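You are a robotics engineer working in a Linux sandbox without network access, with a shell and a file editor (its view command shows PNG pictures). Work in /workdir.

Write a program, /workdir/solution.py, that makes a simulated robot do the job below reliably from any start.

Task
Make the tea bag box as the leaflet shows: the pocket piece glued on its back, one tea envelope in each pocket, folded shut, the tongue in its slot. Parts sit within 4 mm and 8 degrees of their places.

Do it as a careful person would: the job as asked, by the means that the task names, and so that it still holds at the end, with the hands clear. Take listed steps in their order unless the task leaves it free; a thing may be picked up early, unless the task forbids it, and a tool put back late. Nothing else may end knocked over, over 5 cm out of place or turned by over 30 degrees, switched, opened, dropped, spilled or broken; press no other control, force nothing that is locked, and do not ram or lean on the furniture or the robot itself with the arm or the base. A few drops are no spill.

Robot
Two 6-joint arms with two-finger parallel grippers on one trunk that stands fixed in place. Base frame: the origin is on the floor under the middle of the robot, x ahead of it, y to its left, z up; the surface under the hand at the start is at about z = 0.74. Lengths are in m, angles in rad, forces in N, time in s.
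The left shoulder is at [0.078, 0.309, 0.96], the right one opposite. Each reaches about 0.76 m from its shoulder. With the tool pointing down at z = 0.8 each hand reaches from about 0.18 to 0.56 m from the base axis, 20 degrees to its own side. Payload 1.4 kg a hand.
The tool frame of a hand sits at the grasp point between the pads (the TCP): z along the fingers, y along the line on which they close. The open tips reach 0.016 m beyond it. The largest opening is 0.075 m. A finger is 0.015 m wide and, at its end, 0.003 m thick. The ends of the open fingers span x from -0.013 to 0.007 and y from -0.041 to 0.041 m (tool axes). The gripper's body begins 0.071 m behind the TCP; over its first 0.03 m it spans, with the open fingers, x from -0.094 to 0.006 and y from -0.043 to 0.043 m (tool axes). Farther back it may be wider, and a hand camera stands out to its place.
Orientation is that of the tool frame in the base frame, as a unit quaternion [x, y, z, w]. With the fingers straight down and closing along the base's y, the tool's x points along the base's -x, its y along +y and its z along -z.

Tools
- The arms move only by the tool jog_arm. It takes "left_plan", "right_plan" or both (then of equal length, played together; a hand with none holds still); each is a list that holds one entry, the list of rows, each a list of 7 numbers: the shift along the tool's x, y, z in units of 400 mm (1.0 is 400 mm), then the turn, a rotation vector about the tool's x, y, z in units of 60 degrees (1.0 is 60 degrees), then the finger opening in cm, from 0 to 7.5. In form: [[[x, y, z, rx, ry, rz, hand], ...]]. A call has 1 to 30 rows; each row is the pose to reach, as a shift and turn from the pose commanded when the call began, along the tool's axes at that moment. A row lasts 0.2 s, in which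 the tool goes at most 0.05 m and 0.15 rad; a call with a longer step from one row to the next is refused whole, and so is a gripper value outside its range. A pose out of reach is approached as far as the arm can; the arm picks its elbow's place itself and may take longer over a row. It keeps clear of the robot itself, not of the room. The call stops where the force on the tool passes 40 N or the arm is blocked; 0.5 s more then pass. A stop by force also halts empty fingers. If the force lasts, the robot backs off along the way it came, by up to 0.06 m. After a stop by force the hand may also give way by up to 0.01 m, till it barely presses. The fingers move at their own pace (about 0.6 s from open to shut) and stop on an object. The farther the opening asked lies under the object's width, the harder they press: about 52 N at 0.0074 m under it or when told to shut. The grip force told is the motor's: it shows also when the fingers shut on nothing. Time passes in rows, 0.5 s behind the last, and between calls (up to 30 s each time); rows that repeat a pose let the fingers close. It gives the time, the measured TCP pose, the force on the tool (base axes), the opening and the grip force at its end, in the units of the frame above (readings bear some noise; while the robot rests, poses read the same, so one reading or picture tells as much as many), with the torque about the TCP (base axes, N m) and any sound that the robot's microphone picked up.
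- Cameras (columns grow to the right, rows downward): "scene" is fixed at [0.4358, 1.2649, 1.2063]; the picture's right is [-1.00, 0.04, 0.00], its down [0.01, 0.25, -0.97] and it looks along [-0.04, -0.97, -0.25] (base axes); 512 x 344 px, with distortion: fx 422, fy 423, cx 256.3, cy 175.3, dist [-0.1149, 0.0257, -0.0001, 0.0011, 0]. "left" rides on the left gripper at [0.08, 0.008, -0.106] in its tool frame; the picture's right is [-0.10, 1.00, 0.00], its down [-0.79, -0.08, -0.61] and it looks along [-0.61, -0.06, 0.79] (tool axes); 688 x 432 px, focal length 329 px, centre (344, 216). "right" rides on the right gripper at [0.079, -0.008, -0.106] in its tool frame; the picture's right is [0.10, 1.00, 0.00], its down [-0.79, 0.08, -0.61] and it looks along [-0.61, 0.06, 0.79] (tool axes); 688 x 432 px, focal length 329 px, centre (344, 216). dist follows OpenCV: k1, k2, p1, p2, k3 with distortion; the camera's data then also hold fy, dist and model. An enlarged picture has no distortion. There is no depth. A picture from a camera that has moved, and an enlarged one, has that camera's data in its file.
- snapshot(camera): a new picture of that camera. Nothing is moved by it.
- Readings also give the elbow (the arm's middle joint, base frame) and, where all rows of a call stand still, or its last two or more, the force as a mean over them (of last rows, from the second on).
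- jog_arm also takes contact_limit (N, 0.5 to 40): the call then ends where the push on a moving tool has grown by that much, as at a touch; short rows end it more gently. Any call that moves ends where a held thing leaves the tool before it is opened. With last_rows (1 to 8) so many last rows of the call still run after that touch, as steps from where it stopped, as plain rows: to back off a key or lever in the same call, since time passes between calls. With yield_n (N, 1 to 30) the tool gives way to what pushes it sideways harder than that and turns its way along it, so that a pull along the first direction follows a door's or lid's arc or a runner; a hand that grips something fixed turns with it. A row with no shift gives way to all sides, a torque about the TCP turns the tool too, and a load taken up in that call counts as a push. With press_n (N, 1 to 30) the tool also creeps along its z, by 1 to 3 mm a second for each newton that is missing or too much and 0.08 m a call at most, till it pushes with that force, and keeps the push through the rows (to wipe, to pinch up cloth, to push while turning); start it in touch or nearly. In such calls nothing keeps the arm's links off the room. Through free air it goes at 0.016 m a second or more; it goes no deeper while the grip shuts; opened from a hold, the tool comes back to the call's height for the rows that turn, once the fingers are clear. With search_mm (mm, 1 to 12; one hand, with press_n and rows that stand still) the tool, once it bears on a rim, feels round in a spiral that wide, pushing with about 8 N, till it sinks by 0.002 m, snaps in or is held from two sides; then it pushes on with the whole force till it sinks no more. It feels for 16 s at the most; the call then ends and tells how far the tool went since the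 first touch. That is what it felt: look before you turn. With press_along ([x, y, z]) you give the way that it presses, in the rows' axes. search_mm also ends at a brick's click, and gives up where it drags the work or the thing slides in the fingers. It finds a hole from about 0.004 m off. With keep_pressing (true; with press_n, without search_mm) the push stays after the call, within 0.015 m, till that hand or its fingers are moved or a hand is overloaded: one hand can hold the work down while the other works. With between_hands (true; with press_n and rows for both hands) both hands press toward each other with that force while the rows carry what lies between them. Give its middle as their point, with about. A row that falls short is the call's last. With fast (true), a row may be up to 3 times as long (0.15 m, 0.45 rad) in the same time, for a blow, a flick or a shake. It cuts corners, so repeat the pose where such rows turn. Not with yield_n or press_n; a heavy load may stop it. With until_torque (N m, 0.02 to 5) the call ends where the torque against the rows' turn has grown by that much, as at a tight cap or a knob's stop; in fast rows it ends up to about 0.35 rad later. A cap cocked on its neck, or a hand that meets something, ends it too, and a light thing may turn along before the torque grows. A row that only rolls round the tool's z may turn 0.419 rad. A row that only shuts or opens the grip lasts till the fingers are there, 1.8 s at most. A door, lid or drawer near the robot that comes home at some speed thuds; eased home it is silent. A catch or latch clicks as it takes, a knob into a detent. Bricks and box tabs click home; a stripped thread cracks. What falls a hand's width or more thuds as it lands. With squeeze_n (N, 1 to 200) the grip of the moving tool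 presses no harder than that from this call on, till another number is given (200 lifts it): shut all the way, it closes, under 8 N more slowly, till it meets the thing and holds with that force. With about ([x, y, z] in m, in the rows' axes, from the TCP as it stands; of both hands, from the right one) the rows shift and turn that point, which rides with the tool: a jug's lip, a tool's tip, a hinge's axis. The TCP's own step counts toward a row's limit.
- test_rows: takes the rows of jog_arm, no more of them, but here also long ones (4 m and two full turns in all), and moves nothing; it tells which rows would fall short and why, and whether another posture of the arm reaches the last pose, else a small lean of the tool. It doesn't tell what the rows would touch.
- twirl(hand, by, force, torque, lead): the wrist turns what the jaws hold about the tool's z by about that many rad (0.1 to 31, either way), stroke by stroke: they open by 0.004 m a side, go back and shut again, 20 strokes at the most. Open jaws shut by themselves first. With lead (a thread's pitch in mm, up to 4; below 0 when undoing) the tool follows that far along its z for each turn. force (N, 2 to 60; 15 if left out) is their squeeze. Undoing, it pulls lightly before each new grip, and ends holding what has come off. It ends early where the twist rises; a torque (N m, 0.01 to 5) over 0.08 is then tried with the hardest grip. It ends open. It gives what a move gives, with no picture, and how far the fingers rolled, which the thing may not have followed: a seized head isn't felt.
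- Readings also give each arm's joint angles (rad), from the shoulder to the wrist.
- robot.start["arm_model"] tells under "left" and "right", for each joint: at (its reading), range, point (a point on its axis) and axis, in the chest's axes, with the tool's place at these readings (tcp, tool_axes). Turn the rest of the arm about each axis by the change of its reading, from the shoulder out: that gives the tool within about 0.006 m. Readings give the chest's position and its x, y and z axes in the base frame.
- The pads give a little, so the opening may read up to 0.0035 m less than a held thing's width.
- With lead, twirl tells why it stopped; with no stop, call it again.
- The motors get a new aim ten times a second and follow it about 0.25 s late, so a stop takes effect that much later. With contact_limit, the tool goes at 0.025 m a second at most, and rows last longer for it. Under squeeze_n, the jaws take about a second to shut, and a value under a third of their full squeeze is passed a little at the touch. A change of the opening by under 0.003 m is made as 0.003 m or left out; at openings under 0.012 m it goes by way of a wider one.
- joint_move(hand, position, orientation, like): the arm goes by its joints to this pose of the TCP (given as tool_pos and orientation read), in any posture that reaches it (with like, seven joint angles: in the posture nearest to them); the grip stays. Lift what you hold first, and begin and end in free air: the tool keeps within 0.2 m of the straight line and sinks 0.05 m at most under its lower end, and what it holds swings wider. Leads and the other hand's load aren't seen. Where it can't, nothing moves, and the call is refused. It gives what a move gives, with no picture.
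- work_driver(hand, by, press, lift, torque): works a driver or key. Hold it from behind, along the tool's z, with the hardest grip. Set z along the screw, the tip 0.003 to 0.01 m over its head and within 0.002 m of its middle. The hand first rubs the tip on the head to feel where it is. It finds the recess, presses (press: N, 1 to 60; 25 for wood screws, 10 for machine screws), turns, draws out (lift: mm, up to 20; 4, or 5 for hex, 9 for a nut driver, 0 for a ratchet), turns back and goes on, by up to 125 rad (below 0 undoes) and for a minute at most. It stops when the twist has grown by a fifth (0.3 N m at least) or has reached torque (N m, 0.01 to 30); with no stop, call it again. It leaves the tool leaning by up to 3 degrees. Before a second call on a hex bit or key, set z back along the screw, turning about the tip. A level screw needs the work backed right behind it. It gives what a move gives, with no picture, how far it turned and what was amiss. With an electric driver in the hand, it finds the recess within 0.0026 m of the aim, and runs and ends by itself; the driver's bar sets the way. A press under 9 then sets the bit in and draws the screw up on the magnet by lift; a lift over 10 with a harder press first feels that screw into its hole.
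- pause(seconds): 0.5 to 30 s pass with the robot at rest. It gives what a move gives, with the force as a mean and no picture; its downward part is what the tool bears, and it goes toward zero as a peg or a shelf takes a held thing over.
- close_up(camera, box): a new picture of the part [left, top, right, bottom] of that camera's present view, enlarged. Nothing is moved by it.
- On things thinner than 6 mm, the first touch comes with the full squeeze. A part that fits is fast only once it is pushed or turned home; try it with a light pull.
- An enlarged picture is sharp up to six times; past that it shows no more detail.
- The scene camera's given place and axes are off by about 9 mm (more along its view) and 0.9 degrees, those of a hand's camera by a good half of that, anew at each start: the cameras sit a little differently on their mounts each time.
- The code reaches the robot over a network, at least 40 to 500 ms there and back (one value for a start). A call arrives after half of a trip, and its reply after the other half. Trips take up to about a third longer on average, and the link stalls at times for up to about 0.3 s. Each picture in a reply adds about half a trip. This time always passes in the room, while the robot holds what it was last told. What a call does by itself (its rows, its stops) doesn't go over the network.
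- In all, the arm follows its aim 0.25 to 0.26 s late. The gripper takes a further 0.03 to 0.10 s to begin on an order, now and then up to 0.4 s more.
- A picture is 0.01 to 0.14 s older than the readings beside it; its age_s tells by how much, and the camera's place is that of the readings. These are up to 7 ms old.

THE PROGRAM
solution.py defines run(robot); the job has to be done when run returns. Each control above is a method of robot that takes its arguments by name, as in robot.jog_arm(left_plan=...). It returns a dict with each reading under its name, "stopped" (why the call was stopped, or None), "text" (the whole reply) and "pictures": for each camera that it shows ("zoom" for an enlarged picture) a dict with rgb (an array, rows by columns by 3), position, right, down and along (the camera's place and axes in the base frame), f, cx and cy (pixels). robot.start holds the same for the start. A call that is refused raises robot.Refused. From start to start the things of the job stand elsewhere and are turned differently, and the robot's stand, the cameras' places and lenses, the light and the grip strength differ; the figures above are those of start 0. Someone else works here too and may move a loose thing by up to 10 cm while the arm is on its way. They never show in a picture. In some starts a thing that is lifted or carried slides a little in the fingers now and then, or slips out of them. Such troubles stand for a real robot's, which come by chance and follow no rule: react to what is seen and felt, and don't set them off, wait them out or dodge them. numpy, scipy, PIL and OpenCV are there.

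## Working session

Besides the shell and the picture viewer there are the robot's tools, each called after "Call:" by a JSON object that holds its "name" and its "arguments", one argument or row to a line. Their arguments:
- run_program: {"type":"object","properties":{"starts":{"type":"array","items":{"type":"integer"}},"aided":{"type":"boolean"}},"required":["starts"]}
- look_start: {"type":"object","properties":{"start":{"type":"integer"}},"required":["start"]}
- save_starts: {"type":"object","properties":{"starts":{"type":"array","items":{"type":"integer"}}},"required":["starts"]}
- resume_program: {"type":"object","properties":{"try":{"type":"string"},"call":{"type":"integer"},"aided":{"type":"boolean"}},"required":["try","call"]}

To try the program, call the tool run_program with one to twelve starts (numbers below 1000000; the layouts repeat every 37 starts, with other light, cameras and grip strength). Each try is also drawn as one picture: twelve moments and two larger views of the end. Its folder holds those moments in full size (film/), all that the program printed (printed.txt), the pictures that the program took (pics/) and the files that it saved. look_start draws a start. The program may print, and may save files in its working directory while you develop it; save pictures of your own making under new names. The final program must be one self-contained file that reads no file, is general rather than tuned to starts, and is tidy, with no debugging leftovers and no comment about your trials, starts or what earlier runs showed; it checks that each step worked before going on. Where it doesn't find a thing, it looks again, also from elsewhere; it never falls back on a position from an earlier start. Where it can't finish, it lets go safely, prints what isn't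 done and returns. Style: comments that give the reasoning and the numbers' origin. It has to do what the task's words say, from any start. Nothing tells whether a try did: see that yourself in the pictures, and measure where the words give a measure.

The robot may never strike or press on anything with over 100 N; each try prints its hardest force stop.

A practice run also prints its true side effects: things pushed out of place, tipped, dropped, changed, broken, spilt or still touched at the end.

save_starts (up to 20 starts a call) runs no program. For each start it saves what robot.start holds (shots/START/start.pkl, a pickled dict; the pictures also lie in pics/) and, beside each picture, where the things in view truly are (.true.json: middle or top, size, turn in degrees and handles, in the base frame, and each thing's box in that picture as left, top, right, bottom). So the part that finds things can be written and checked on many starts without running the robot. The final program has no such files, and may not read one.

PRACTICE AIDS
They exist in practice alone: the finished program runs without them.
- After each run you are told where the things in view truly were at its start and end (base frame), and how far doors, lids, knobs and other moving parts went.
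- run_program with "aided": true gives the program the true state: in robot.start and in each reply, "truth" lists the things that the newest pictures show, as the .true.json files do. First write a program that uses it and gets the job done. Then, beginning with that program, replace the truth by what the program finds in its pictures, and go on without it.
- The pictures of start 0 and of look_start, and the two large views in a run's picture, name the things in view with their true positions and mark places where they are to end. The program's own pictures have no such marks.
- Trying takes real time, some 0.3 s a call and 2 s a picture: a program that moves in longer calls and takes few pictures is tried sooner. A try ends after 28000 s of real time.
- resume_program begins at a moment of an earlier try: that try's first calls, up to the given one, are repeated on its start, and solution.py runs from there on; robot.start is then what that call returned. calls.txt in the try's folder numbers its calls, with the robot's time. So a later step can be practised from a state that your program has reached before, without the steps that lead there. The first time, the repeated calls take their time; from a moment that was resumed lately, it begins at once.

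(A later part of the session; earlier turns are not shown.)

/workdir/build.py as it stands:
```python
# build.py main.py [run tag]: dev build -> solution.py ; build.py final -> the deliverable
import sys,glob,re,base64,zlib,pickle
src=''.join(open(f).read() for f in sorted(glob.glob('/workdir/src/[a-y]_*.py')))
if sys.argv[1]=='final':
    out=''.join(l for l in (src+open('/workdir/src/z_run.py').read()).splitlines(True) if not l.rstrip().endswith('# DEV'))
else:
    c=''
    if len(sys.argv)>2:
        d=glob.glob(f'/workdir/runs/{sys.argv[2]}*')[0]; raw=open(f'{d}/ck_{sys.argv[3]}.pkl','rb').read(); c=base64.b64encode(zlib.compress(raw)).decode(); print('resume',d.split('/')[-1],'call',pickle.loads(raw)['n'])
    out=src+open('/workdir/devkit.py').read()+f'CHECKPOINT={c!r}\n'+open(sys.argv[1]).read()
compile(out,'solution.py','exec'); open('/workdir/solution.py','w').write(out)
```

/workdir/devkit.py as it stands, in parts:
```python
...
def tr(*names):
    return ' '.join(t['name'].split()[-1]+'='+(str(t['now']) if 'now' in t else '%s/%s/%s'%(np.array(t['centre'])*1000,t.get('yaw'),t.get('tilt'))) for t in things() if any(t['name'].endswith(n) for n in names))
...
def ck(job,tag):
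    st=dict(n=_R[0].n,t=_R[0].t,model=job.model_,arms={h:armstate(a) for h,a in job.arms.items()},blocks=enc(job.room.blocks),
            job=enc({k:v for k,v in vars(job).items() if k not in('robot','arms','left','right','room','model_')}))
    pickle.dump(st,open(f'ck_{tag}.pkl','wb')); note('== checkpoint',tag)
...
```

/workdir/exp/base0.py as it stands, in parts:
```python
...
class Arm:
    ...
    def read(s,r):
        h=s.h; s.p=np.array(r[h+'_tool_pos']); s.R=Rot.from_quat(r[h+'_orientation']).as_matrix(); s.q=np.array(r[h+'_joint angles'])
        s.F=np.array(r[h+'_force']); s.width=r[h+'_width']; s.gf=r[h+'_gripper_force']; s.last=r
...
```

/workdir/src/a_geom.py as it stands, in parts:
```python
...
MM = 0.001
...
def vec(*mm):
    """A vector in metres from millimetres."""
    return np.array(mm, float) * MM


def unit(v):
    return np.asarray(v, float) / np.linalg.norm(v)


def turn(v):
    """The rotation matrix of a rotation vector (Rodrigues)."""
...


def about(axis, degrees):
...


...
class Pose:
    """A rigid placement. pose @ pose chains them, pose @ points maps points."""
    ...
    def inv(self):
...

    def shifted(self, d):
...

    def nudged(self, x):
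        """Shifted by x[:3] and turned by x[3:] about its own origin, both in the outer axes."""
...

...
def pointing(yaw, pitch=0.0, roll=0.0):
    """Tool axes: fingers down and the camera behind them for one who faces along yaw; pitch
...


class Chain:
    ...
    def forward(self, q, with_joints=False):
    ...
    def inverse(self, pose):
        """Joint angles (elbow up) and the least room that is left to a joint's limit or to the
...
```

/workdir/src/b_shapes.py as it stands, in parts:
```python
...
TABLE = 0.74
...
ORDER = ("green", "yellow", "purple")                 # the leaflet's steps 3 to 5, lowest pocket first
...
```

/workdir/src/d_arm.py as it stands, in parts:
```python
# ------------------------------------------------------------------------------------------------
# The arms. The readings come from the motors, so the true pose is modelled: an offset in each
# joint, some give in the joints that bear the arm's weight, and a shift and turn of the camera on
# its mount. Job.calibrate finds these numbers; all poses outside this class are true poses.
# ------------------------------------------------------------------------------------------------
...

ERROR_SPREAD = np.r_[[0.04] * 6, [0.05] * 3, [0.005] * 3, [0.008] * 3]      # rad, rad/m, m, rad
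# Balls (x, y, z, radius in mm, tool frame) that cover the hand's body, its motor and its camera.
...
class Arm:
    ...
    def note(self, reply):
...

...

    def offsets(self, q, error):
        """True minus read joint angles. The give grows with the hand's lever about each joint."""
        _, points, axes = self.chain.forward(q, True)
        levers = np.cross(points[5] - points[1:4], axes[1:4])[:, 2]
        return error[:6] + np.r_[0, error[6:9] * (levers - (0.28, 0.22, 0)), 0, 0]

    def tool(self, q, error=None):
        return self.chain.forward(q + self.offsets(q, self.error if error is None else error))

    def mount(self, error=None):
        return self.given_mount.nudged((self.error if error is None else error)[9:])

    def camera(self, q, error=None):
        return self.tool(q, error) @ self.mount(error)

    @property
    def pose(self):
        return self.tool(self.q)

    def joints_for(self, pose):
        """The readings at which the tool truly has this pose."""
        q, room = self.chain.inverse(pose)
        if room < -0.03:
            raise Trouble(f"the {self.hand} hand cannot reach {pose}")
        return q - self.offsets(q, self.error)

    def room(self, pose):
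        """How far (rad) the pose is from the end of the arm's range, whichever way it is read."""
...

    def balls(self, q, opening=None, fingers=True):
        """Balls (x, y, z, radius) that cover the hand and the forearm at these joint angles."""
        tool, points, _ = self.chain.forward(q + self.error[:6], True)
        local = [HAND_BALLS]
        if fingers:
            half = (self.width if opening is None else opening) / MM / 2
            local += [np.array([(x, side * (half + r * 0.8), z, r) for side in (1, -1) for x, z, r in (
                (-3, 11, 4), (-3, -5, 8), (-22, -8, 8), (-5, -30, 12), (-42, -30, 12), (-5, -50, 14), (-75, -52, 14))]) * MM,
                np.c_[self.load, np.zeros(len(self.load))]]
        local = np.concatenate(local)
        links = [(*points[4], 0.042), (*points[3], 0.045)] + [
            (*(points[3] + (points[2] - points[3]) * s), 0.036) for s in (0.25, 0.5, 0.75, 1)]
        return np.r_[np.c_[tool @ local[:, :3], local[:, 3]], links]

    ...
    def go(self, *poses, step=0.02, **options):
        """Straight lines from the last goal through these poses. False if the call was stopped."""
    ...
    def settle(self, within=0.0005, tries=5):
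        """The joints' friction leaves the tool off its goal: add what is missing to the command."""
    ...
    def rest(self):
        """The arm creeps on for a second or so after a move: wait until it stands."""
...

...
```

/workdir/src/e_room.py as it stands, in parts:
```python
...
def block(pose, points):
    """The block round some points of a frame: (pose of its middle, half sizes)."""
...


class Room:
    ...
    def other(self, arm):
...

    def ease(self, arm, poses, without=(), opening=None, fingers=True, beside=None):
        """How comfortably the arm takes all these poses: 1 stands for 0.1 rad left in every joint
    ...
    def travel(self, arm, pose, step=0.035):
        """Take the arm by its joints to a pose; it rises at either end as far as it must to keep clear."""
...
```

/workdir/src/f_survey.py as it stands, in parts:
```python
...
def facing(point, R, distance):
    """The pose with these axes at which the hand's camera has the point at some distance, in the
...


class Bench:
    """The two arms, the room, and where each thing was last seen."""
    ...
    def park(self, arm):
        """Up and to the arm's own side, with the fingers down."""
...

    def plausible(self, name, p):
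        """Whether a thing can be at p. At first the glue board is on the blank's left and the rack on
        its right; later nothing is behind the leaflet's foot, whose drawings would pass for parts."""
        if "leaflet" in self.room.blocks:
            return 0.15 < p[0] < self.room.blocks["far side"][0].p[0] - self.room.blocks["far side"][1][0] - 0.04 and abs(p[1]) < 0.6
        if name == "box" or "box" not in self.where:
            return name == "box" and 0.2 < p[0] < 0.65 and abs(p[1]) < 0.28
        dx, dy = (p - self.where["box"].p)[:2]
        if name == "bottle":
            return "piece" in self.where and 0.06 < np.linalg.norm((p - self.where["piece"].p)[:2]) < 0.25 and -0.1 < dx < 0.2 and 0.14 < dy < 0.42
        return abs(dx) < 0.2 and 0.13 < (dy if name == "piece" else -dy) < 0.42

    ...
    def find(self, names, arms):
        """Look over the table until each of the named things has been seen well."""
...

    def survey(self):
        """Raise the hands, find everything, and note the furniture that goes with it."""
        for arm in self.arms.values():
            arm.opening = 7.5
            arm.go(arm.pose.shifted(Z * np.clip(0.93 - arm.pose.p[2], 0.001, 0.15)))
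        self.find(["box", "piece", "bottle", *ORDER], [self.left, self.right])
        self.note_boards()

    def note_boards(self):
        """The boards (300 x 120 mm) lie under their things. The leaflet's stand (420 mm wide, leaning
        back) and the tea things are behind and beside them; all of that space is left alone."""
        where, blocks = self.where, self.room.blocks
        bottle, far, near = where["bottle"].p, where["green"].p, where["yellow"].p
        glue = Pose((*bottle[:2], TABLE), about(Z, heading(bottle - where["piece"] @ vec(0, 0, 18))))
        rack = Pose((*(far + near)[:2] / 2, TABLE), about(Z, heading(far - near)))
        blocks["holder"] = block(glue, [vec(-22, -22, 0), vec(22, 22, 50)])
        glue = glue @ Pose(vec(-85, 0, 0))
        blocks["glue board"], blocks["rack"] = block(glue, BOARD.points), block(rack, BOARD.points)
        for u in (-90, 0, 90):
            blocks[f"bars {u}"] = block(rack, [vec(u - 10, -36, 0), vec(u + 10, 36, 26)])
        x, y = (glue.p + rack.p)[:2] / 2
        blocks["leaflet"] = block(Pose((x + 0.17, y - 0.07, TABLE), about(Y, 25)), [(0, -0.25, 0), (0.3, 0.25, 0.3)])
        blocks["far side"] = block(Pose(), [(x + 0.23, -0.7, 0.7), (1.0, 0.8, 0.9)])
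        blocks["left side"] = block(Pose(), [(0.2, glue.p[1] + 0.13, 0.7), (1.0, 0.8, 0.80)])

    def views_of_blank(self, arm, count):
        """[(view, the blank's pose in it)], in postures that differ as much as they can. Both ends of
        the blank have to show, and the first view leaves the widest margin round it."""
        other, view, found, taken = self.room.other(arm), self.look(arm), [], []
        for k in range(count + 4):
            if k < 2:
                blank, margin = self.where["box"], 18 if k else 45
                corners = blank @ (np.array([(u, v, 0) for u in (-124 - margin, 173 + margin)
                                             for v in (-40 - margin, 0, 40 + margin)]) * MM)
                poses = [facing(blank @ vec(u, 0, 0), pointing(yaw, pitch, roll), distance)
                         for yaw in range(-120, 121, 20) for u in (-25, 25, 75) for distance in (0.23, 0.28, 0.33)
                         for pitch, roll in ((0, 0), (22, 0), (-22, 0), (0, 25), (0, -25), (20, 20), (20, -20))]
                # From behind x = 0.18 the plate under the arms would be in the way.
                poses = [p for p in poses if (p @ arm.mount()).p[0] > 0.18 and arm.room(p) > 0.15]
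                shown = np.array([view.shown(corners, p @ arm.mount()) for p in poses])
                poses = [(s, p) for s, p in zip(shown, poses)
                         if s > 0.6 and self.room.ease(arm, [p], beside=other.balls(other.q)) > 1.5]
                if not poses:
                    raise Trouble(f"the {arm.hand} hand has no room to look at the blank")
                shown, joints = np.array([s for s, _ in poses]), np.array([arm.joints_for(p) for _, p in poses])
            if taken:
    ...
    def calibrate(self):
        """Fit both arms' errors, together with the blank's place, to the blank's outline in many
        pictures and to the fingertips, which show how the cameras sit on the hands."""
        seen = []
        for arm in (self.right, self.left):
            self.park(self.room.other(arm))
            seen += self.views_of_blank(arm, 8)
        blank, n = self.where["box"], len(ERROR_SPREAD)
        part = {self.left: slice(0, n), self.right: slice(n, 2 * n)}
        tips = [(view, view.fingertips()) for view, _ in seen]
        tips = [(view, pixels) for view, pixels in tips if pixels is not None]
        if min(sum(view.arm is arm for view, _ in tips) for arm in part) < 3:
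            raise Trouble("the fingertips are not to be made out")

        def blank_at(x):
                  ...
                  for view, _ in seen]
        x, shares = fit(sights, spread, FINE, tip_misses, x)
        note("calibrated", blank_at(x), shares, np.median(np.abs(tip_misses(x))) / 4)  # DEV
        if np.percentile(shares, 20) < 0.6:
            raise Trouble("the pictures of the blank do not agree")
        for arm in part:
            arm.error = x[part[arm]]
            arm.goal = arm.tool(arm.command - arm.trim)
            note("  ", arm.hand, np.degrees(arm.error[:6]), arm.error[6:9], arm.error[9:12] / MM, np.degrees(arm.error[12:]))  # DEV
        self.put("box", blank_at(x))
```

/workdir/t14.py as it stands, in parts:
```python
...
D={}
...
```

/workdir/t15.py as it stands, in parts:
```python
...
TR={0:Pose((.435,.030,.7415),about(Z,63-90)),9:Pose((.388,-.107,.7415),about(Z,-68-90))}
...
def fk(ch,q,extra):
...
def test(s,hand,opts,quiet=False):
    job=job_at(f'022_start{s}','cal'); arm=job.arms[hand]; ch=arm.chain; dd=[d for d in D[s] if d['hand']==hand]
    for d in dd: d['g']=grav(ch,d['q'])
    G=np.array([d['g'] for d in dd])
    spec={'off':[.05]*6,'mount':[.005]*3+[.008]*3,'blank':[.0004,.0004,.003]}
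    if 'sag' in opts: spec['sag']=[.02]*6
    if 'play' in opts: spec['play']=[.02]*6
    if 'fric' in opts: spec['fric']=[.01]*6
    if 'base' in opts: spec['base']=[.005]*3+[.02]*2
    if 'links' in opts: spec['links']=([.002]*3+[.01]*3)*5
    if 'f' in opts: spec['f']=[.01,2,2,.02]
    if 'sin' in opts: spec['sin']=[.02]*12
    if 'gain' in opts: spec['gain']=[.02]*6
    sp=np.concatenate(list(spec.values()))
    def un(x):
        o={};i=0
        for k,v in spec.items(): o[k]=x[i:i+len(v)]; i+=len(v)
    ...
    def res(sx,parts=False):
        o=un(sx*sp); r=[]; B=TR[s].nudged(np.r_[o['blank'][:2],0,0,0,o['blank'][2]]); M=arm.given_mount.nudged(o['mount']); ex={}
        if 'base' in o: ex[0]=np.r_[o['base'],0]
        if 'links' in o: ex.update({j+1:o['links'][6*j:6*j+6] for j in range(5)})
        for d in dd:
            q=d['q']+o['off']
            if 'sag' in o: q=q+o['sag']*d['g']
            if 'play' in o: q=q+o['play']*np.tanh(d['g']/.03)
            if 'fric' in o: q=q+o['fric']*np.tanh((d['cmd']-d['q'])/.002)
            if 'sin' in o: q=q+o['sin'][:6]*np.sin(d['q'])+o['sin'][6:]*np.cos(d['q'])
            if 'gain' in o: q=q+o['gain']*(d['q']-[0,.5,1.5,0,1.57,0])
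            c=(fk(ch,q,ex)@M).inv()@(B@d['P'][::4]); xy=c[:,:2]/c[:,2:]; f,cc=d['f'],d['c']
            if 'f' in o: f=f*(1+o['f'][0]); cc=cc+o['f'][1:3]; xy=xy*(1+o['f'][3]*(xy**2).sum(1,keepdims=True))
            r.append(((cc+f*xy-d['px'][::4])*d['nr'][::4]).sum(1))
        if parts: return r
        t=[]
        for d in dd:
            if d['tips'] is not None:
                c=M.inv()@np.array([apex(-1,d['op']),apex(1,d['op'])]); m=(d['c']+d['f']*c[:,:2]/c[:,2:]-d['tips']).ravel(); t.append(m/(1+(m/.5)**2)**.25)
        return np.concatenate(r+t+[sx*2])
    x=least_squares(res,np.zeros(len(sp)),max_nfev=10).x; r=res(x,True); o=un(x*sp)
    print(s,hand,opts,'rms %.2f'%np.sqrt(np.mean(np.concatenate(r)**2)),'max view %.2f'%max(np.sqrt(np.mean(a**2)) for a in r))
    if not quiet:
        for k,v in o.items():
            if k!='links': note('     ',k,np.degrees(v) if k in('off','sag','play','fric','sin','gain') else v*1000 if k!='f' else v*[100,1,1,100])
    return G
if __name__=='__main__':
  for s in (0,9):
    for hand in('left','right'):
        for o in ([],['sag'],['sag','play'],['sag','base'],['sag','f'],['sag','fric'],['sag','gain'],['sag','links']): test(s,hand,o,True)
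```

Call:
{"name": "run_program", "arguments": {
  "starts": [0,9]
}}

```text
start 0: the program ran to its end; ended at 517 s after 331 calls; force stops 0; side effects: none; picture: runs/022_start0/film.png
truly, at the start (base frame, m): tea bag box middle [0.435, 0.03, 0.741], turned 63.0 degrees; pleated pocket piece middle [0.379, 0.334, 0.792], turned -93.0 degrees; tea envelope middle [0.486, -0.25, 0.782], turned -110.0 degrees; tea envelope middle [0.318, -0.187, 0.782], turned -110.0 degrees; tea envelope middle [0.402, -0.218, 0.782], turned -110.0 degrees; sachet board middle [0.402, -0.218, 0.753], turned -110.0 degrees; tea bag box bottom middle [0.493, 0.001, 0.741], turned to 0.0 degrees (shut 90.0, open 0.0); tea bag box top middle [0.376, 0.06, 0.741], turned to 0.0 degrees (shut 90.0, open 0.0); craft glue middle [0.521, 0.326, 0.814], turned -93.0 degrees; glue board middle [0.436, 0.331, 0.765], turned -93.0 degrees; tea bag box front middle [0.549, -0.028, 0.741], turned to 0.0 degrees (shut 90.0, open 0.0); tea bag box flap middle [0.345, 0.075, 0.741], turned to 0.0 degrees (shut 90.0, open 0.0); tea bag box tongue middle [0.327, 0.084, 0.741], turned to 0.0 degrees (shut 90.0, open 0.0); tea towel middle [0.576, 0.567, 0.761], its own corners [[0.457, 0.638, 0.747], [0.457, 0.482, 0.759], [0.693, 0.496, 0.747], [0.693, 0.637, 0.747]], 32% lying open; linen tray middle [0.575, 0.565, 0.76], turned -90.0 degrees; leaflet middle [0.764, -0.067, 0.873], turned -110.0 degrees
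truly, at the end (base frame, m): tea bag box middle [0.435, 0.03, 0.741], turned 63.0 degrees; pleated pocket piece middle [0.379, 0.334, 0.792], turned -93.0 degrees; tea envelope middle [0.486, -0.25, 0.782], turned -110.0 degrees; tea envelope middle [0.318, -0.187, 0.782], turned -110.0 degrees; tea envelope middle [0.402, -0.218, 0.782], turned -110.0 degrees; tea bag box bottom middle [0.493, 0.001, 0.741], turned to 0.0 degrees (shut 90.0, open 0.0); tea bag box top middle [0.376, 0.06, 0.741], turned to 0.0 degrees (shut 90.0, open 0.0); tea bag box front middle [0.549, -0.028, 0.741], turned to 0.0 degrees (shut 90.0, open 0.0); sachet board middle [0.402, -0.218, 0.753], turned -110.0 degrees; tea bag box flap middle [0.345, 0.075, 0.741], turned to 0.0 degrees (shut 90.0, open 0.0); tea bag box tongue middle [0.327, 0.084, 0.741], turned to 0.0 degrees (shut 90.0, open 0.0); glue board middle [0.436, 0.331, 0.765], turned -93.0 degrees; craft glue middle [0.521, 0.326, 0.814], turned -93.0 degrees; leaflet middle [0.764, -0.067, 0.873], turned -110.0 degrees; tea towel middle [0.576, 0.567, 0.761], its own corners [[0.457, 0.638, 0.747], [0.457, 0.482, 0.759], [0.693, 0.496, 0.747], [0.693, 0.637, 0.747]], 32% lying open
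truly, parts that move: tea bag box bottom turns from 90 (shut) to 0 (open) degrees: 0 at the start, 0 to 0 on the way, 0 at the end; tea bag box top turns from 90 (shut) to 0 (open) degrees: 0 at the start, 0 to 0 on the way, 0 at the end; tea bag box front turns from 90 (shut) to 0 (open) degrees: 0 at the start, 0 to 0 on the way, 0 at the end; tea bag box flap turns from 90 (shut) to 0 (open) degrees: 0 at the start, 0 to 0 on the way, 0 at the end; tea bag box tongue turns from 90 (shut) to 0 (open) degrees: 0 at the start, 0 to 0 on the way, 0 at the end

start 9: the program ran to its end; ended at 539 s after 354 calls; force stops 0; side effects: none; picture: runs/022_start9/film.png
truly, at the start (base frame, m): tea bag box middle [0.388, -0.107, 0.741], turned -68.0 degrees; pleated pocket piece middle [0.327, 0.202, 0.792], turned -71.0 degrees; tea envelope middle [0.475, -0.322, 0.782], turned -82.0 degrees; tea envelope middle [0.296, -0.346, 0.782], turned -82.0 degrees; tea envelope middle [0.386, -0.334, 0.782], turned -82.0 degrees; glue board middle [0.381, 0.22, 0.765], turned -71.0 degrees; sachet board middle [0.386, -0.334, 0.753], turned -82.0 degrees; craft glue middle [0.462, 0.247, 0.814], turned -71.0 degrees; tea bag box front middle [0.268, -0.155, 0.741], turned to 0.0 degrees (shut 90.0, open 0.0); tea bag box bottom middle [0.327, -0.131, 0.741], turned to 0.0 degrees (shut 90.0, open 0.0); tea bag box top middle [0.449, -0.082, 0.741], turned to 0.0 degrees (shut 90.0, open 0.0); tea bag box flap middle [0.481, -0.069, 0.741], turned to 0.0 degrees (shut 90.0, open 0.0); linen tray middle [0.575, 0.465, 0.76], turned -90.0 degrees; tea towel middle [0.576, 0.467, 0.761], its own corners [[0.457, 0.538, 0.747], [0.457, 0.382,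 0.759], [0.693, 0.396, 0.747], [0.693, 0.537, 0.747]], 32% lying open; tea bag box tongue middle [0.499, -0.062, 0.741], turned to 0.0 degrees (shut 90.0, open 0.0)
truly, at the end (base frame, m): tea bag box middle [0.388, -0.107, 0.741], turned -68.0 degrees; pleated pocket piece middle [0.327, 0.202, 0.792], turned -71.0 degrees; tea envelope middle [0.475, -0.322, 0.782], turned -82.0 degrees; tea envelope middle [0.296, -0.346, 0.782], turned -82.0 degrees; tea envelope middle [0.386, -0.334, 0.782], turned -82.0 degrees; tea bag box bottom middle [0.327, -0.131, 0.741], turned to 0.0 degrees (shut 90.0, open 0.0); tea bag box front middle [0.268, -0.155, 0.741], turned to 0.0 degrees (shut 90.0, open 0.0); tea bag box top middle [0.449, -0.082, 0.741], turned to 0.0 degrees (shut 90.0, open 0.0); sachet board middle [0.386, -0.334, 0.753], turned -82.0 degrees; tea bag box flap middle [0.481, -0.069, 0.741], turned to 0.0 degrees (shut 90.0, open 0.0); tea bag box tongue middle [0.499, -0.062, 0.741], turned to 0.0 degrees (shut 90.0, open 0.0); craft glue middle [0.462, 0.247, 0.814], turned -71.0 degrees; glue board middle [0.381, 0.22, 0.765], turned -71.0 degrees; leaflet middle [0.672, -0.036, 0.873], turned -94.0 degrees; tea towel middle [0.576, 0.467, 0.761], its own corners [[0.457, 0.538, 0.747], [0.457, 0.382, 0.759], [0.693, 0.396, 0.747], [0.693, 0.537, 0.747]], 32% lying open; linen tray middle [0.575, 0.465, 0.76], turned -90.0 degrees
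truly, parts that move: tea bag box front turns from 90 (shut) to 0 (open) degrees: 0 at the start, 0 to 0 on the way, 0 at the end; tea bag box bottom turns from 90 (shut) to 0 (open) degrees: 0 at the start, 0 to 0 on the way, 0 at the end; tea bag box top turns from 90 (shut) to 0 (open) degrees: 0 at the start, 0 to 0 on the way, 0 at the end; tea bag box flap turns from 90 (shut) to 0 (open) degrees: 0 at the start, 0 to 0 on the way, 0 at the end; tea bag box tongue turns from 90 (shut) to 0 (open) degrees: 0 at the start, 0 to 0 on the way, 0 at the end
```

```bash
cd /workdir && for s in 0 9; do grep -v 'spot\|view' runs/022_start$s/out.txt | awk 'NR<9 || !/track/ || NR%10==0'; done; sed -i 's/021_/022_/g' t14.py t15.py; sed -i 's/n>(13 if s==0 else 23)/n>(30 if s==0 else 50)/; s/if s==9 and n>24/if 0/' t14.py; python3 t14.py; python3 t15.py
```

```text
#91 t129 calibrated ([438.7  35.6 741.5] mm, [  0.    0.  -26.5] deg) [0.98 0.97 0.93 0.87 0.88 1. 0.98 0.94 0.85 0.99 0.98 0.54 0.95 0.99 0.65 0.88] 0.0913
#91 t129    left [-0.67 0.88 -0.55 0.69 0.37 -3.05] [-0.05 0.04 0.07] [ 5.09 -3.38 -1.41] [ 0.13 -0.55 0.17]
#91 t129    right [-0.78 0.65 0.48 -0.65 -1.83 1.4 ] [-0.04 -0.05 -0.02] [-1.39 -0.3 -2.96] [ 0.34 -0.37 0.12]
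#110 t157 left 381
#113 t164 track [ 0.58 -0.74 -0.89] [-0.08 0.3 -0.2 0. -0.46 0.29]
#116 t170 track [ 1.61 -0.02 1.1 ] [-0.05 0.12 0.05 -0.59 0.11 -0.44]
#119 t176 track [1. 0.91 0.53] [-0.11 -0. 0.17 -0.13 0.34 -0.4 ]
#123 t182 track [ 0.65 -0.6 1.47] [-0.11 -0.04 -0.2 0.2 -0.45 -0.12]
#131 t201 track [1.18 0.48 0.25] [-0.04 -0.2 0.46 -0.49 0.3 -0.3 ]
#165 t263 track [2.62 0.8 1.67] [-0.15 0.03 -0.39 0.27 0.32 0.4 ]
#201 t328 track [ 0.57 0.89 -0.16] [-0.08 0.11 0.23 -0.58 0.26 -0.5 ]
#219 t358 right 160
#238 t389 track [0.02 0.72 1.58] [-0.05 -0.41 0.12 -0. -0.33 -0.07]
#276 t436 track [0.28 0.52 0.9 ] [-0.17 -0.07 0.01 -0.18 -0.66 -0.54]
#313 t487 track [ 0.87 -0.5 -0.43] [ 0.1 0.47 -0.7 0.6 0.65 0.48]
#331 t517 == checkpoint cal
#331 t517 end cpu 21.3275
#100 t134 calibrated ([ 392.8 -120.2  741.5] mm, [  -0.    -0.  -160.8] deg) [0.97 0.99 0.99 0.85 0.94 0.98 0.99 1. 0.98 0.85 0.98 1. 0.8 1. 0.77 0.97] 0.3343
#100 t134    left [ 2.4 -1.12 1.64 -5.68 3.5 5.07] [-0. -0.09 0.04] [-4.77 3.47 6.32] [-0.45 -0.24 0.52]
#100 t134    right [-2.93 0.33 0.18 0.6 -0.22 -0.56] [-0. -0.06 0.09] [-2.15 2.09 4.83] [-0.19 0.01 0.44]
#138 t185 left 121
#142 t191 track [ 2.04 -3.93 0.25] [ 0.2 0.46 -0.59 -0.26 -0.44 -0.23]
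#145 t195 track [-0. -2.29 -1.88] [ 0.45 0.67 0.31 -1.52 0.66 0.52]
#149 t199 track [-2.08 0.51 -0.86] [ 0.25 -0.12 0.52 -0.1 0.19 0.16]
#152 t207 track [-1.12 0.05 -0.27] [-0.03 -0.13 0.72 -0.47 -0.54 0.34]
#158 t217 track [-0.66 -1.63 0.48] [ 0.06 0.12 0.18 -0.74 -0.63 -0.09]
#194 t262 track [-1.4 0.36 0.82] [-0.09 0.26 -0.46 1.1 -0.6 -0.87]
#229 t298 track [-0. -2.75 0.66] [ 0.28 0.39 -0.7 0.44 -0.16 -0.31]
#248 t330 right 256
#265 t366 track [0.84 1.37 0.05] [ 0.11 0.36 0.03 -0.58 -0.28 0.34]
#299 t437 track [1.06 0.7 0.8 ] [ 0.08 -0.04 -0.13 -0. -0.03 0.54]
#335 t499 track [0.56 0.79 1.43] [ 0.1 0.17 -0.36 0.33 0.43 0.25]
#354 t539 == checkpoint cal
#354 t539 end cpu 24.2589
0 78 0.24677418063502501
9 75 0.23221071838476864
0 left [] rms 1.18 max view 2.08
0 left ['sag'] rms 1.12 max view 1.95
0 left ['sag', 'play'] rms 1.09 max view 1.93
0 left ['sag', 'base'] rms 0.98 max view 1.85
0 left ['sag', 'f'] rms 1.08 max view 1.90
0 left ['sag', 'fric'] rms 1.04 max view 2.39
0 left ['sag', 'gain'] rms 1.08 max view 1.99
0 left ['sag', 'links'] rms 0.99 max view 1.96
0 right [] rms 0.96 max view 2.72
0 right ['sag'] rms 0.91 max view 2.67
0 right ['sag', 'play'] rms 0.84 max view 2.58
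0 right ['sag', 'base'] rms 0.79 max view 2.62
0 right ['sag', 'f'] rms 0.89 max view 2.66
0 right ['sag', 'fric'] rms 0.85 max view 2.61
0 right ['sag', 'gain'] rms 0.87 max view 2.67
0 right ['sag', 'links'] rms 0.80 max view 2.66
9 left [] rms 1.03 max view 2.60
9 left ['sag'] rms 1.03 max view 2.52
9 left ['sag', 'play'] rms 0.98 max view 2.55
9 left ['sag', 'base'] rms 0.80 max view 2.51
9 left ['sag', 'f'] rms 1.02 max view 2.54
9 left ['sag', 'fric'] rms 0.99 max view 2.48
9 left ['sag', 'gain'] rms 0.96 max view 2.69
9 left ['sag', 'links'] rms 0.84 max view 2.69
9 right [] rms 1.18 max view 1.93
9 right ['sag'] rms 1.00 max view 1.66
9 right ['sag', 'play'] rms 0.94 max view 1.64
9 right ['sag', 'base'] rms 0.80 max view 1.48
9 right ['sag', 'f'] rms 0.95 max view 1.68
9 right ['sag', 'fric'] rms 0.98 max view 1.66
9 right ['sag', 'gain'] rms 0.89 max view 1.58
9 right ['sag', 'links'] rms 0.88 max view 1.73
```

```bash
cd /workdir && cat > t16.py <<'E'
exec(open('t15.py').read().split("if __name__")[0].replace("    if not quiet:","    global RR; RR=(dd,r,o,arm)\n    if not quiet:"))
for s,hand in((0,'left'),):
    test(s,hand,['base']); dd,r,o,arm=RR; ch=arm.chain
    B=TR[s].nudged(np.r_[o['blank'][:2],0,0,0,o['blank'][2]]); M=arm.given_mount.nudged(o['mount']); ex={0:np.r_[o['base'],0]}
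    prev=None
    for d,rr in zip(dd,r):
        def f(dq):
            c=(fk(ch,d['q']+o['off']+dq,ex)@M).inv()@(B@d['P']); return np.r_[((d['c']+d['f']*c[:,:2]/c[:,2:]-d['px'])*d['nr']).sum(1),dq/.004]
        x=least_squares(f,np.zeros(6)).x
        print(d['n'],'%.1f'%np.sqrt(np.mean(rr**2)),*['%5.2f'%a for a in np.degrees(x)],'| q',*['%4.0f'%a for a in np.degrees(d['q'])],'|',''.join('+' if a>0 else '-' for a in d['q']-prev) if prev is not None else '',*['%4.1f'%a for a in d['g'][3:]]); prev=d['q']
E
python3 t16.py
```

```text
0 left ['base'] rms 1.04 max view 2.05
      off [-0.02 0.86 -0.4 0.87 -0.26 -2.92]
      mount [ 4.61 -3.19 -5.61 4.02 -5.05 2.34]
      blank [-0.02 0.01 0.06]
      base [ 2.39 -1.28 -2.26 5.43 -11.49]
56 0.5 -0.06 -0.18 -0.04  0.01 -0.03 -0.12 | q   -8  -13  115   68   89   -8 |   0.3 -0.0  0.0
60 1.1 -0.22  0.05  0.01 -0.07 -0.05 -0.02 | q   18   28   84   65   68  -82 | ++----  0.2  0.1  0.0
64 0.9  0.07 -0.05  0.10  0.07  0.18  0.12 | q   52   21  107   39  115  105 | +-+-++  0.6 -0.1 -0.1
68 0.6 -0.02  0.11  0.04  0.00  0.01  0.09 | q   20   59   42   75   69  101 | -+-+--  0.3  0.4 -0.0
72 0.9 -0.21 -0.01  0.02  0.06 -0.22  0.01 | q   35   18  122   13   82  -59 | +-+-+-  0.8 -0.1  0.1
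75 0.5  0.01 -0.06  0.08  0.05 -0.01  0.05 | q   43   26   91   42  103  -59 | ++-++-  0.7 -0.3  0.1
79 1.5  0.15 -0.06  0.03 -0.07  0.02  0.01 | q   38   43   64   72   90  -61 | -+-+--  0.1 -0.2  0.0
83 1.2  0.10  0.00  0.05 -0.01 -0.02 -0.00 | q   34   41   68   71   90   94 | --+--+  0.2  0.2  0.0
87 1.1 -0.07 -0.05  0.04  0.04  0.06  0.07 | q   36    9  125   22   92   95 | +-+-++  0.9  0.1 -0.1
91 0.7 -0.07 -0.10  0.05  0.06  0.03 -0.03 | q   49    7  115   38  105  -53 | +--++-  0.6 -0.3  0.1
101 1.4  0.07 -0.15  0.01  0.04 -0.09 -0.02 | q    7    2   97   70   91    9 | ---+-+  0.3  0.0 -0.0
113 1.9 -0.13  0.02  0.05  0.02  0.05 -0.01 | q   22   46   70   58   80   93 | ++---+  0.3  0.3 -0.0
116 1.1 -0.34 -0.04  0.13 -0.16 -0.16 -0.07 | q   35    5  168  -46   88  -28 | +-+-+-  1.4 -0.0  0.1
119 0.5 -0.01  0.01 -0.03 -0.09  0.00 -0.10 | q   75   37  101   39  145  -54 | ++-++-  0.1 -0.6  0.1
123 0.7 -0.10  0.28 -0.05 -0.13 -0.19  0.04 | q    5   14  121   34   53 -102 | --+---  0.5  0.2  0.1
126 1.3 -0.02  0.04 -0.01 -0.16  0.18  0.29 | q   13   29  127  -13   52  101 | +++--+  1.0  0.4 -0.1
131 1.0 -0.03  0.09  0.07  0.01 -0.00  0.07 | q   47   63   43   73  114  -73 | ++-++-  0.1 -0.4  0.0
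134 0.5  0.13 -0.04  0.08  0.06  0.15  0.06 | q   55    7  129   13  114   95 | +-+-++  1.0 -0.1 -0.1
138 0.6 -0.02  0.10  0.01 -0.15 -0.17 -0.13 | q   15   50   70   66   49 -105 | -+-+--  0.0  0.3  0.0
141 0.8  0.12  0.17  0.07 -0.07  0.22  0.35 | q   65   48   65   71  127  109 | +--+++  0.1 -0.2 -0.0
145 0.3 -0.23  0.03  0.10 -0.07 -0.20 -0.04 | q   -3    0  161  -16   44  -22 | --+---  0.9  0.3 -0.1
148 0.3 -0.04 -0.15  0.02  0.07 -0.04 -0.07 | q   48   -2  131   24  108  -81 | +--++-  0.8 -0.3  0.1
151 1.2  0.01 -0.15  0.07  0.02 -0.11 -0.07 | q   37   35   98   37   89  -56 | -+-+-+  0.4 -0.1  0.0
155 1.1 -0.13 -0.10  0.20 -0.33 -0.11 -0.30 | q   54   26  141  -29  126  -12 | +-+-++  1.0 -0.3  0.1
159 0.4  0.04 -0.06  0.19 -0.22  0.05 -0.10 | q   28   -8  136   23   80   33 | ---+-+  0.8  0.2 -0.1
162 0.3 -0.02  0.07 -0.06  0.08 -0.02 -0.03 | q   -1   30  102   40   45   70 | -+-+-+  0.3  0.5 -0.1
165 1.0  0.15 -0.04  0.08  0.09  0.06  0.04 | q   42   24   97   41   98  109 | +--+++  0.7  0.1 -0.1
168 1.1 -0.04 -0.04 -0.03  0.17 -0.20  0.04 | q   30   22  130  -12   79  -36 | --+---  1.1  0.0  0.0
171 0.7  0.10  0.02  0.05 -0.05 -0.00  0.03 | q    1    9  133   21   45   37 | --++-+  0.4  0.5 -0.1
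175 0.6 -0.09  0.02 -0.01 -0.11 -0.07  0.02 | q   33   36   65   79   82  -57 | ++-++-  0.1 -0.1 -0.0
178 0.5  0.06  0.12 -0.03 -0.17  0.07 -0.06 | q   41   24  161  -61  110   58 | +-+-++  1.5 -0.0 -0.1
181 0.9 -0.11 -0.11  0.11 -0.03 -0.14  0.09 | q   12   20  161  -54   57    7 | ---+--  1.3  0.2 -0.1
185 0.7  0.28  0.12 -0.15 -0.01  0.13 -0.17 | q   61   35  123  -16  141   79 | ++-+++  1.1 -0.3 -0.1
188 1.3  0.14 -0.06  0.24 -0.38  0.20 -0.01 | q   57   59   73   51  136  -42 | -+-+-- -0.1 -0.5  0.1
192 0.9  0.13 -0.25  0.21 -0.07 -0.02 -0.19 | q   53  -17  156    1  111  -18 | --+--+  1.1 -0.2  0.1
196 0.7  0.09 -0.04  0.06 -0.07  0.11  0.12 | q   56   41  100   35  139   87 | ++-+++  0.3 -0.3 -0.0
201 2.0 -0.19  0.01 -0.00 -0.26 -0.02 -0.49 | q   59   41  114   -2  141  -74 | +++-+-  0.7 -0.5  0.1
205 0.7 -0.16  0.21 -0.04 -0.10 -0.17  0.05 | q    5   14  121   33   53 -102 | --++--  0.5  0.2  0.1
208 0.7  0.03 -0.00 -0.04 -0.06  0.01 -0.12 | q   75   38  101   39  145  -54 | ++-+++  0.1 -0.6  0.1
212 0.4 -0.15 -0.05  0.17 -0.17 -0.18 -0.14 | q   35    5  167  -45   88  -29 | --+--+  1.4 -0.0  0.1
215 1.7  0.10  0.01  0.05  0.01 -0.05 -0.05 | q   22   47   70   58   80   93 | -+-+-+  0.3  0.3 -0.0
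```

```bash
cd /workdir && python3 - <<'E'
s=open('t15.py').read()
s=s.replace("    G=np.array","    for a,d in zip([dd[0]]+dd,dd): d['dir']=np.clip((d['q']-a['q'])/.01,-1,1)\n    G=np.array")
s=s.replace("    if 'base' in opts:","    if 'dir' in opts: spec['dir']=[.005]*6\n    if 'base' in opts:")
s=s.replace("            if 'sin' in o:","            if 'dir' in o: q=q+o['dir']*d['dir']\n            if 'sin' in o:").replace("'gain') else v*1000","'gain','dir') else v*1000")
s=s[:s.index("        for o in ([],")]+"""        test(s,hand,['dir'],True); test(s,hand,['dir','base'],True); test(s,hand,['dir','links','base','sag','play','f'],True); test(s,hand,['sag','dir','base','play'])
"""
open('t15.py','w').write(s)
E
python3 t15.py
```

```text
0 left ['dir'] rms 0.83 max view 1.62
0 left ['dir', 'base'] rms 0.73 max view 1.47
0 left ['dir', 'links', 'base', 'sag', 'play', 'f'] rms 0.53 max view 1.06
0 left ['sag', 'dir', 'base', 'play'] rms 0.59 max view 1.28
      off [ 0.08 1. -0.84 0.77 -0.24 -2.66]
      mount [ 5.65 -2.52 -3.31 4.72 -6.5 5.19]
      blank [-0.01 0. 0.11]
      sag [-0. 0.01 0.04 0.38 0.9 -0.86]
      play [ 0. 0.16 -0.13 0.06 -0.02 0.12]
      dir [-0.13 -0.03 0.01 -0.01 -0.06 -0.01]
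      base [ 1.23 -0.12 -0.82 2.83 -17.1 ]
0 right ['dir'] rms 0.92 max view 2.79
0 right ['dir', 'base'] rms 0.86 max view 2.69
0 right ['dir', 'links', 'base', 'sag', 'play', 'f'] rms 0.62 max view 2.42
0 right ['sag', 'dir', 'base', 'play'] rms 0.65 max view 2.56
      off [-0.74 0.24 -0.28 -0.42 -2.02 2.15]
      mount [-0.12 -3.05 -7. -1.82 0.02 -3.23]
      blank [ 0.01 0.02 -0.27]
      sag [ 0. 0.04 0.06 0.24 -0.17 -0.35]
      play [ 0. 0.04 -0.04 0.18 0.09 0.02]
      dir [-0.04 -0.06 -0.03 -0.01 -0.08 -0.05]
      base [ -0.84 -3.1 -4.72 2.17 -13.6 ]
9 left ['dir'] rms 1.00 max view 2.58
9 left ['dir', 'base'] rms 0.79 max view 2.50
9 left ['dir', 'links', 'base', 'sag', 'play', 'f'] rms 0.66 max view 2.59
9 left ['sag', 'dir', 'base', 'play'] rms 0.71 max view 2.52
      off [ 0.46 0.53 -0.12 -5.24 3.39 5.45]
      mount [ -3.64 2.31 3.48 -10.72 1.39 2.88]
      blank [ 0.12 -0.01 -2.51]
      sag [-0. 0.03 0.05 0.41 0.23 -1.33]
      play [ 0. 0.08 -0.02 -0.02 0.11 0.01]
      dir [-0.04 -0.04 -0.02 -0.02 -0.05 -0.07]
      base [-18.47 1.43 -1.43 -15.47 -18.72]
9 right ['dir'] rms 1.13 max view 1.84
9 right ['dir', 'base'] rms 0.95 max view 1.61
9 right ['dir', 'links', 'base', 'sag', 'play', 'f'] rms 0.62 max view 1.45
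9 right ['sag', 'dir', 'base', 'play'] rms 0.68 max view 1.44
      off [-0.13 0.46 0.07 0.55 -0.39 0.03]
      mount [-1.06 2.33 2.71 -2.74 -0.59 -1.11]
      blank [-0.04 0.01 -0.61]
      sag [ 0. 0.05 0.05 0.18 0.56 -0.67]
      play [0. 0.07 0.01 0.15 0.04 0.05]
      dir [-0.03 -0.05 -0. 0.01 -0.02 -0.02]
      base [ 6.61 -1.37 -1.76 3.55 -16.6 ]
```

```bash
cd /workdir && python3 - <<'E'
s=open('t15.py').read()
s=s.replace("    if 'base' in opts:","    if 'tool' in opts: spec['tool']=[.01]*3+[.05]*2\n    if 'twist' in opts: spec['twist']=[.05]\n    if 'base' in opts:")
s=s.replace("spec['base']=[.005]*3+[.02]*2","spec['base']=[.01]*3+[.02]*2")
s=s.replace("        for d in dd:\n            q=","        if 'twist' in o: ex[2]=np.r_[0,0,0,unit(ch.points[2]-ch.points[1])*o['twist']]\n        T=Pose().nudged(np.r_[o['tool'],0]) if 'tool' in o else Pose()\n        for d in dd:\n            q=")
s=s.replace("fk(ch,q,ex)@M","fk(ch,q,ex)@T@M")
s=s.replace("    dd=[d for","    dd=[d for").replace("return np.concatenate(r+t+[sx*2])","return np.concatenate([a/(1+np.mean(a**2)/.5**2)**.3 for a in r]+t+[sx*2])")
s=s.replace("'rms %.2f'%np.sqrt(np.mean(np.concatenate(r)**2))","'med rms %.2f'%np.median([np.sqrt(np.mean(a**2)) for a in r])")
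s=s[:s.index("        test(s,hand,['dir'],True)")]+"""        for o in (['dir','sag','play'],['dir','sag','play','tool'],['dir','sag','play','twist'],['dir','sag','play','base']): test(s,hand,o,True)
        test(s,hand,['sag','dir','base','play','tool','twist'])
"""
open('t15.py','w').write(s)
E
python3 t15.py; python3 -c "
import pickle,numpy as np
np.set_printoptions(precision=4,suppress=True)
for s in (0,9):
    st=pickle.load(open(f'/workdir/shots/{s}/start.pkl','rb')); print(st['chest position'],st['chest axes']); m=st['arm_model']['left']; print(np.array(m['point'])[:3],np.array(m['axis'])[:3],m['range'][2])
"
```

```text
0 left ['dir', 'sag', 'play'] med rms 0.57 max view 2.54
0 left ['dir', 'sag', 'play', 'tool'] med rms 0.56 max view 2.40
0 left ['dir', 'sag', 'play', 'twist'] med rms 0.55 max view 2.41
0 left ['dir', 'sag', 'play', 'base'] med rms 0.46 max view 1.54
0 left ['sag', 'dir', 'base', 'play', 'tool', 'twist'] med rms 0.48 max view 1.54
      off [ 0.13 0.83 -0.79 0.83 -0.24 -2.77]
      mount [ 3.67 -3.59 -1.96 1.01 0.56 2.63]
      blank [-0. -0. 0.05]
      sag [ 0. 0.02 0.04 0.37 0.66 -0.29]
      play [-0. 0.13 -0.13 0.04 0.02 0.1 ]
      dir [-0.14 -0.02 0.01 -0.02 -0.06 -0.01]
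      tool [ 1.24 0.31 -2.16 3.39 -7.91]
      twist [0.18]
      base [ 1.75 0.05 -1.11 3.52 -15.2 ]
0 right ['dir', 'sag', 'play'] med rms 0.60 max view 2.74
0 right ['dir', 'sag', 'play', 'tool'] med rms 0.58 max view 2.77
0 right ['dir', 'sag', 'play', 'twist'] med rms 0.62 max view 2.71
0 right ['dir', 'sag', 'play', 'base'] med rms 0.38 max view 2.63
0 right ['sag', 'dir', 'base', 'play', 'tool', 'twist'] med rms 0.36 max view 2.62
      off [-0.69 -0.04 -0.18 -0.28 -2.08 2.02]
      mount [-2.15 -1.12 -3.18 1.5 -1.32 -1.03]
      blank [ 0. 0. -0.02]
      sag [-0. 0.04 0.05 0.26 -0.08 0.12]
      play [-0. -0.01 -0.03 0.14 0.12 -0.04]
      dir [-0.04 -0.06 -0.03 -0.02 -0.04 -0.04]
      tool [ 2.63 -1.33 -3.62 -3.26 0.16]
      twist [-2.05]
      base [ -0.61 -2.38 -4.45 0.46 -12.01]
9 left ['dir', 'sag', 'play'] med rms 0.78 max view 2.61
9 left ['dir', 'sag', 'play', 'tool'] med rms 0.80 max view 2.59
9 left ['dir', 'sag', 'play', 'twist'] med rms 0.75 max view 2.61
9 left ['dir', 'sag', 'play', 'base'] med rms 0.56 max view 2.56
9 left ['sag', 'dir', 'base', 'play', 'tool', 'twist'] med rms 0.53 max view 2.57
      off [ 0.37 0.41 0.13 -5.4 3.31 5.6 ]
      mount [-5.47 3.39 6.51 -7.36 -0.52 6.42]
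      blank [ 0.03 -0. -0.66]
      sag [ 0. 0.02 0.02 0.37 0.18 -0.49]
      play [-0. 0.07 0.02 0.01 0.14 -0.04]
      dir [-0.04 -0.03 -0.01 -0.01 -0.04 -0.07]
      tool [ 2.4 -0.17 -2. -2.34 0.05]
      twist [1.46]
      base [-19.27 0.66 0.9 -11.11 -14.66]
9 right ['dir', 'sag', 'play'] med rms 0.82 max view 2.23
9 right ['dir', 'sag', 'play', 'tool'] med rms 0.83 max view 2.15
9 right ['dir', 'sag', 'play', 'twist'] med rms 0.87 max view 2.16
9 right ['dir', 'sag', 'play', 'base'] med rms 0.51 max view 1.51
9 right ['sag', 'dir', 'base', 'play', 'tool', 'twist'] med rms 0.52 max view 1.46
      off [-0.13 0.55 -0.03 0.68 -0.38 -0.32]
      mount [-2.8 1.58 5.77 -3.82 0.17 5.32]
      blank [-0.01 0. -0.16]
      sag [ 0. 0.05 0.04 0.16 0.43 -0.32]
      play [ 0. 0.09 -0. 0.16 0.07 0.02]
      dir [-0.03 -0.05 -0.01 -0.01 -0.03 -0.03]
      tool [ 1.66 1.43 -3.04 1.08 -0.72]
      twist [0.72]
      base [ 6.45 -1.78 -2.38 4.91 -17.97]
[-0.0001, -0.0002, 0.9599] [[1.0, 0.0, 0.0], [0.0, 1.0, 0.0], [0.0, 0.0, 1.0]]
[[ 0.06    0.3    -0.0409]
 [ 0.0777  0.3093  0.    ]
 [ 0.0777  0.3093  0.    ]] [[ 0.      0.     -1.    ]
 [-0.4674  0.884   0.    ]
 [ 0.      0.      0.    ]] [0.0, 0.0]
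[-0.0, 0.0001, 0.96] [[1.0, 0.0, 0.0], [0.0, 1.0, 0.0], [0.0, 0.0, 1.0]]
[[ 0.06    0.3    -0.0409]
 [ 0.0731  0.2849  0.    ]
 [ 0.0731  0.2849  0.    ]] [[ 0.      0.     -1.    ]
 [ 0.7537  0.6572  0.    ]
 [ 0.      0.      0.    ]] [0.0, 0.0]
```

```bash
cd /workdir && python3 - <<'E'
p='/workdir/src/d_arm.py'; s=open(p).read()
s=s.replace('''# The arms. The readings come from the motors, so the true pose is modelled: an offset in each
# joint, some give in the joints that bear the arm's weight, and a shift and turn of the camera on
# its mount. Job.calibrate finds these numbers; all poses outside this class are true poses.''','''# The arms. The readings come from the motors, so the true pose is modelled: an offset in each
# joint, a shift and tilt of the arm's foot, and a shift and turn of the camera on its mount.
# Bench.calibrate finds these numbers; all poses outside this class are true poses.''')
s=s.replace('''ERROR_SPREAD = np.r_[[0.04] * 6, [0.05] * 3, [0.005] * 3, [0.008] * 3]      # rad, rad/m, m, rad''','''ERROR_SPREAD = np.r_[0.01, [0.04] * 5, [0.008] * 3, [0.015] * 2, [0.005] * 3, [0.008] * 3]     # in that order; m, rad
# The joints give under the hand's weight, by so many rad for each metre of its lever (measured).
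GIVE = np.array([0, 0.017, 0.014, 0.08, 0.09, 0])''')
a=s.index('    def offsets('); b=s.index('    def camera(self, q')
s=s[:a]+'''    def offsets(self, q, error):
        """True minus read joint angles."""
        tool, points, axes = self.chain.forward(q, True)
        lever = tool @ vec(-35, 0, -95) - points
        return error[:6] + GIVE * (lever[:, 0] * axes[:, 1] - lever[:, 1] * axes[:, 0])

    def foot(self, error):
        R = turn(np.r_[error[9:11], 0])
        return Pose(self.chain.base - R @ self.chain.base + error[6:9], R)

    def tool(self, q, error=None):
        error = self.error if error is None else error
        return self.foot(error) @ self.chain.forward(q + self.offsets(q, error))

    def mount(self, error=None):
        return self.given_mount.nudged((self.error if error is None else error)[11:])

'''+s[b:]
s=s.replace('''        q, room = self.chain.inverse(pose)
        if room < -0.03:''','''        q, room = self.chain.inverse(self.foot(self.error).inv() @ pose)
        if room < -0.1 or self.room(pose) < -0.01:''')
s=s.replace('''        q, room = self.chain.inverse(pose)
        q = q - self.error[:6]''','''        q, room = self.chain.inverse(self.foot(self.error).inv() @ pose)
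        q = q - self.error[:6]''')
s=s.replace('''        tool, points, _ = self.chain.forward(q + self.error[:6], True)
''','''        tool, points, _ = self.chain.forward(q + self.error[:6], True)
        tool, points = self.foot(self.error) @ tool, self.foot(self.error) @ points
''')
open(p,'w').write(s)

p='/workdir/src/f_survey.py'; s=open(p).read()
a=s.index('    def survey(self):'); b=s.index('    def note_boards')
s=s[:a]+'''    def survey(self):
        """Raise the hands, find the blank, calibrate on it, and then find everything else."""
        for arm in self.arms.values():
            arm.opening = 7.5
            arm.go(arm.pose.shifted(Z * np.clip(0.95 - arm.pose.p[2], 0.001, 0.15)))
        self.find(["box"], [self.left, self.right])
        # Until they have been seen, the things on the boards are given all the space they can be in.
        x, y, _ = self.where["box"].p
        self.room.blocks.update({"left side": block(Pose(), [(0.2, y + 0.11, 0.7), (1.0, 0.8, 0.87)]),
                                 "right side": block(Pose(), [(0.2, y - 0.11, 0.7), (1.0, -0.8, 0.82)]),
                                 "middle": block(Pose(), [(0.2, -0.8, 0.7), (1.0, 0.8, 0.76)]),
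                                 "leaflet": block(Pose((x + 0.17, y, TABLE), about(Y, 25)), [(0, -0.4, 0), (0.3, 0.4, 0.3)])})
        self.calibrate()
        self.find(["piece", "bottle"], [self.left])
        self.find(ORDER, [self.right])
        del self.room.blocks["right side"], self.room.blocks["middle"]
        self.note_boards()

'''+s[b:]
s=s.replace('''if "leaflet" in self.room.blocks:''','''if "far side" in self.room.blocks:''')
a=s.index('                poses = [facing(blank @'); b=s.index('                # From behind x')
s=s[:a]+'''                poses = [facing(blank @ vec(u, v, 0), pointing(yaw, pitch, roll), distance) for u, v, yaw, pitch, roll, distance
                         in np.random.default_rng(0).uniform((-50, -40, -150, -45, -50, 0.19), (100, 40, 150, 50, 50, 0.35), (2500, 6))]
'''+s[b:]
s=s.replace("self.views_of_blank(arm, 8)","self.views_of_blank(arm, 12)")
s=s.replace("arm.error[6:9], arm.error[9:12] / MM, np.degrees(arm.error[12:]))","arm.error[6:11] / MM, arm.error[11:14] / MM, np.degrees(arm.error[14:]))")
open(p,'w').write(s)
E
cat > m1.py <<'E'
def main(job):
    job.survey(); note(job.where); note(tr('box','piece','glue','envelope'))
    ck(job,'cal')
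    for arm in (job.right,job.left):
        job.park(job.room.other(arm)); s=np.sign(arm.chain.base[1]); arm.opening=0.2
        C=[Pose((x,y,TABLE+.016),pointing(yaw)) for x in np.arange(.28,.46,.03) for y in np.arange(-.2,.21,.04) for yaw in (0,-s*60)]
        C=[c for c in C if job.room.ease(arm,[c],without=('table',),opening=0)>1]
        for c in (C[0],C[-1],C[len(C)//2]):
            job.room.travel(arm,c.shifted(Z*.02)); arm.settle(); f0=None
            out=[]
            for d in (4,2,1,0,-1,-2,-3,-5,-3,-1,1,3):
                arm.go(c.shifted(Z*d*MM)); arm.rest(); f0=arm.force[2] if f0 is None else f0
                out.append('%d:%.1f/%.0f'%(d,(arm.pose.p[2]-c.p[2])/MM,arm.force[2]-f0))
            note(arm.hand,c.p,*out); arm.go(c.shifted(Z*.03))
E
python3 build.py m1.py
```

```text
(no output)
```

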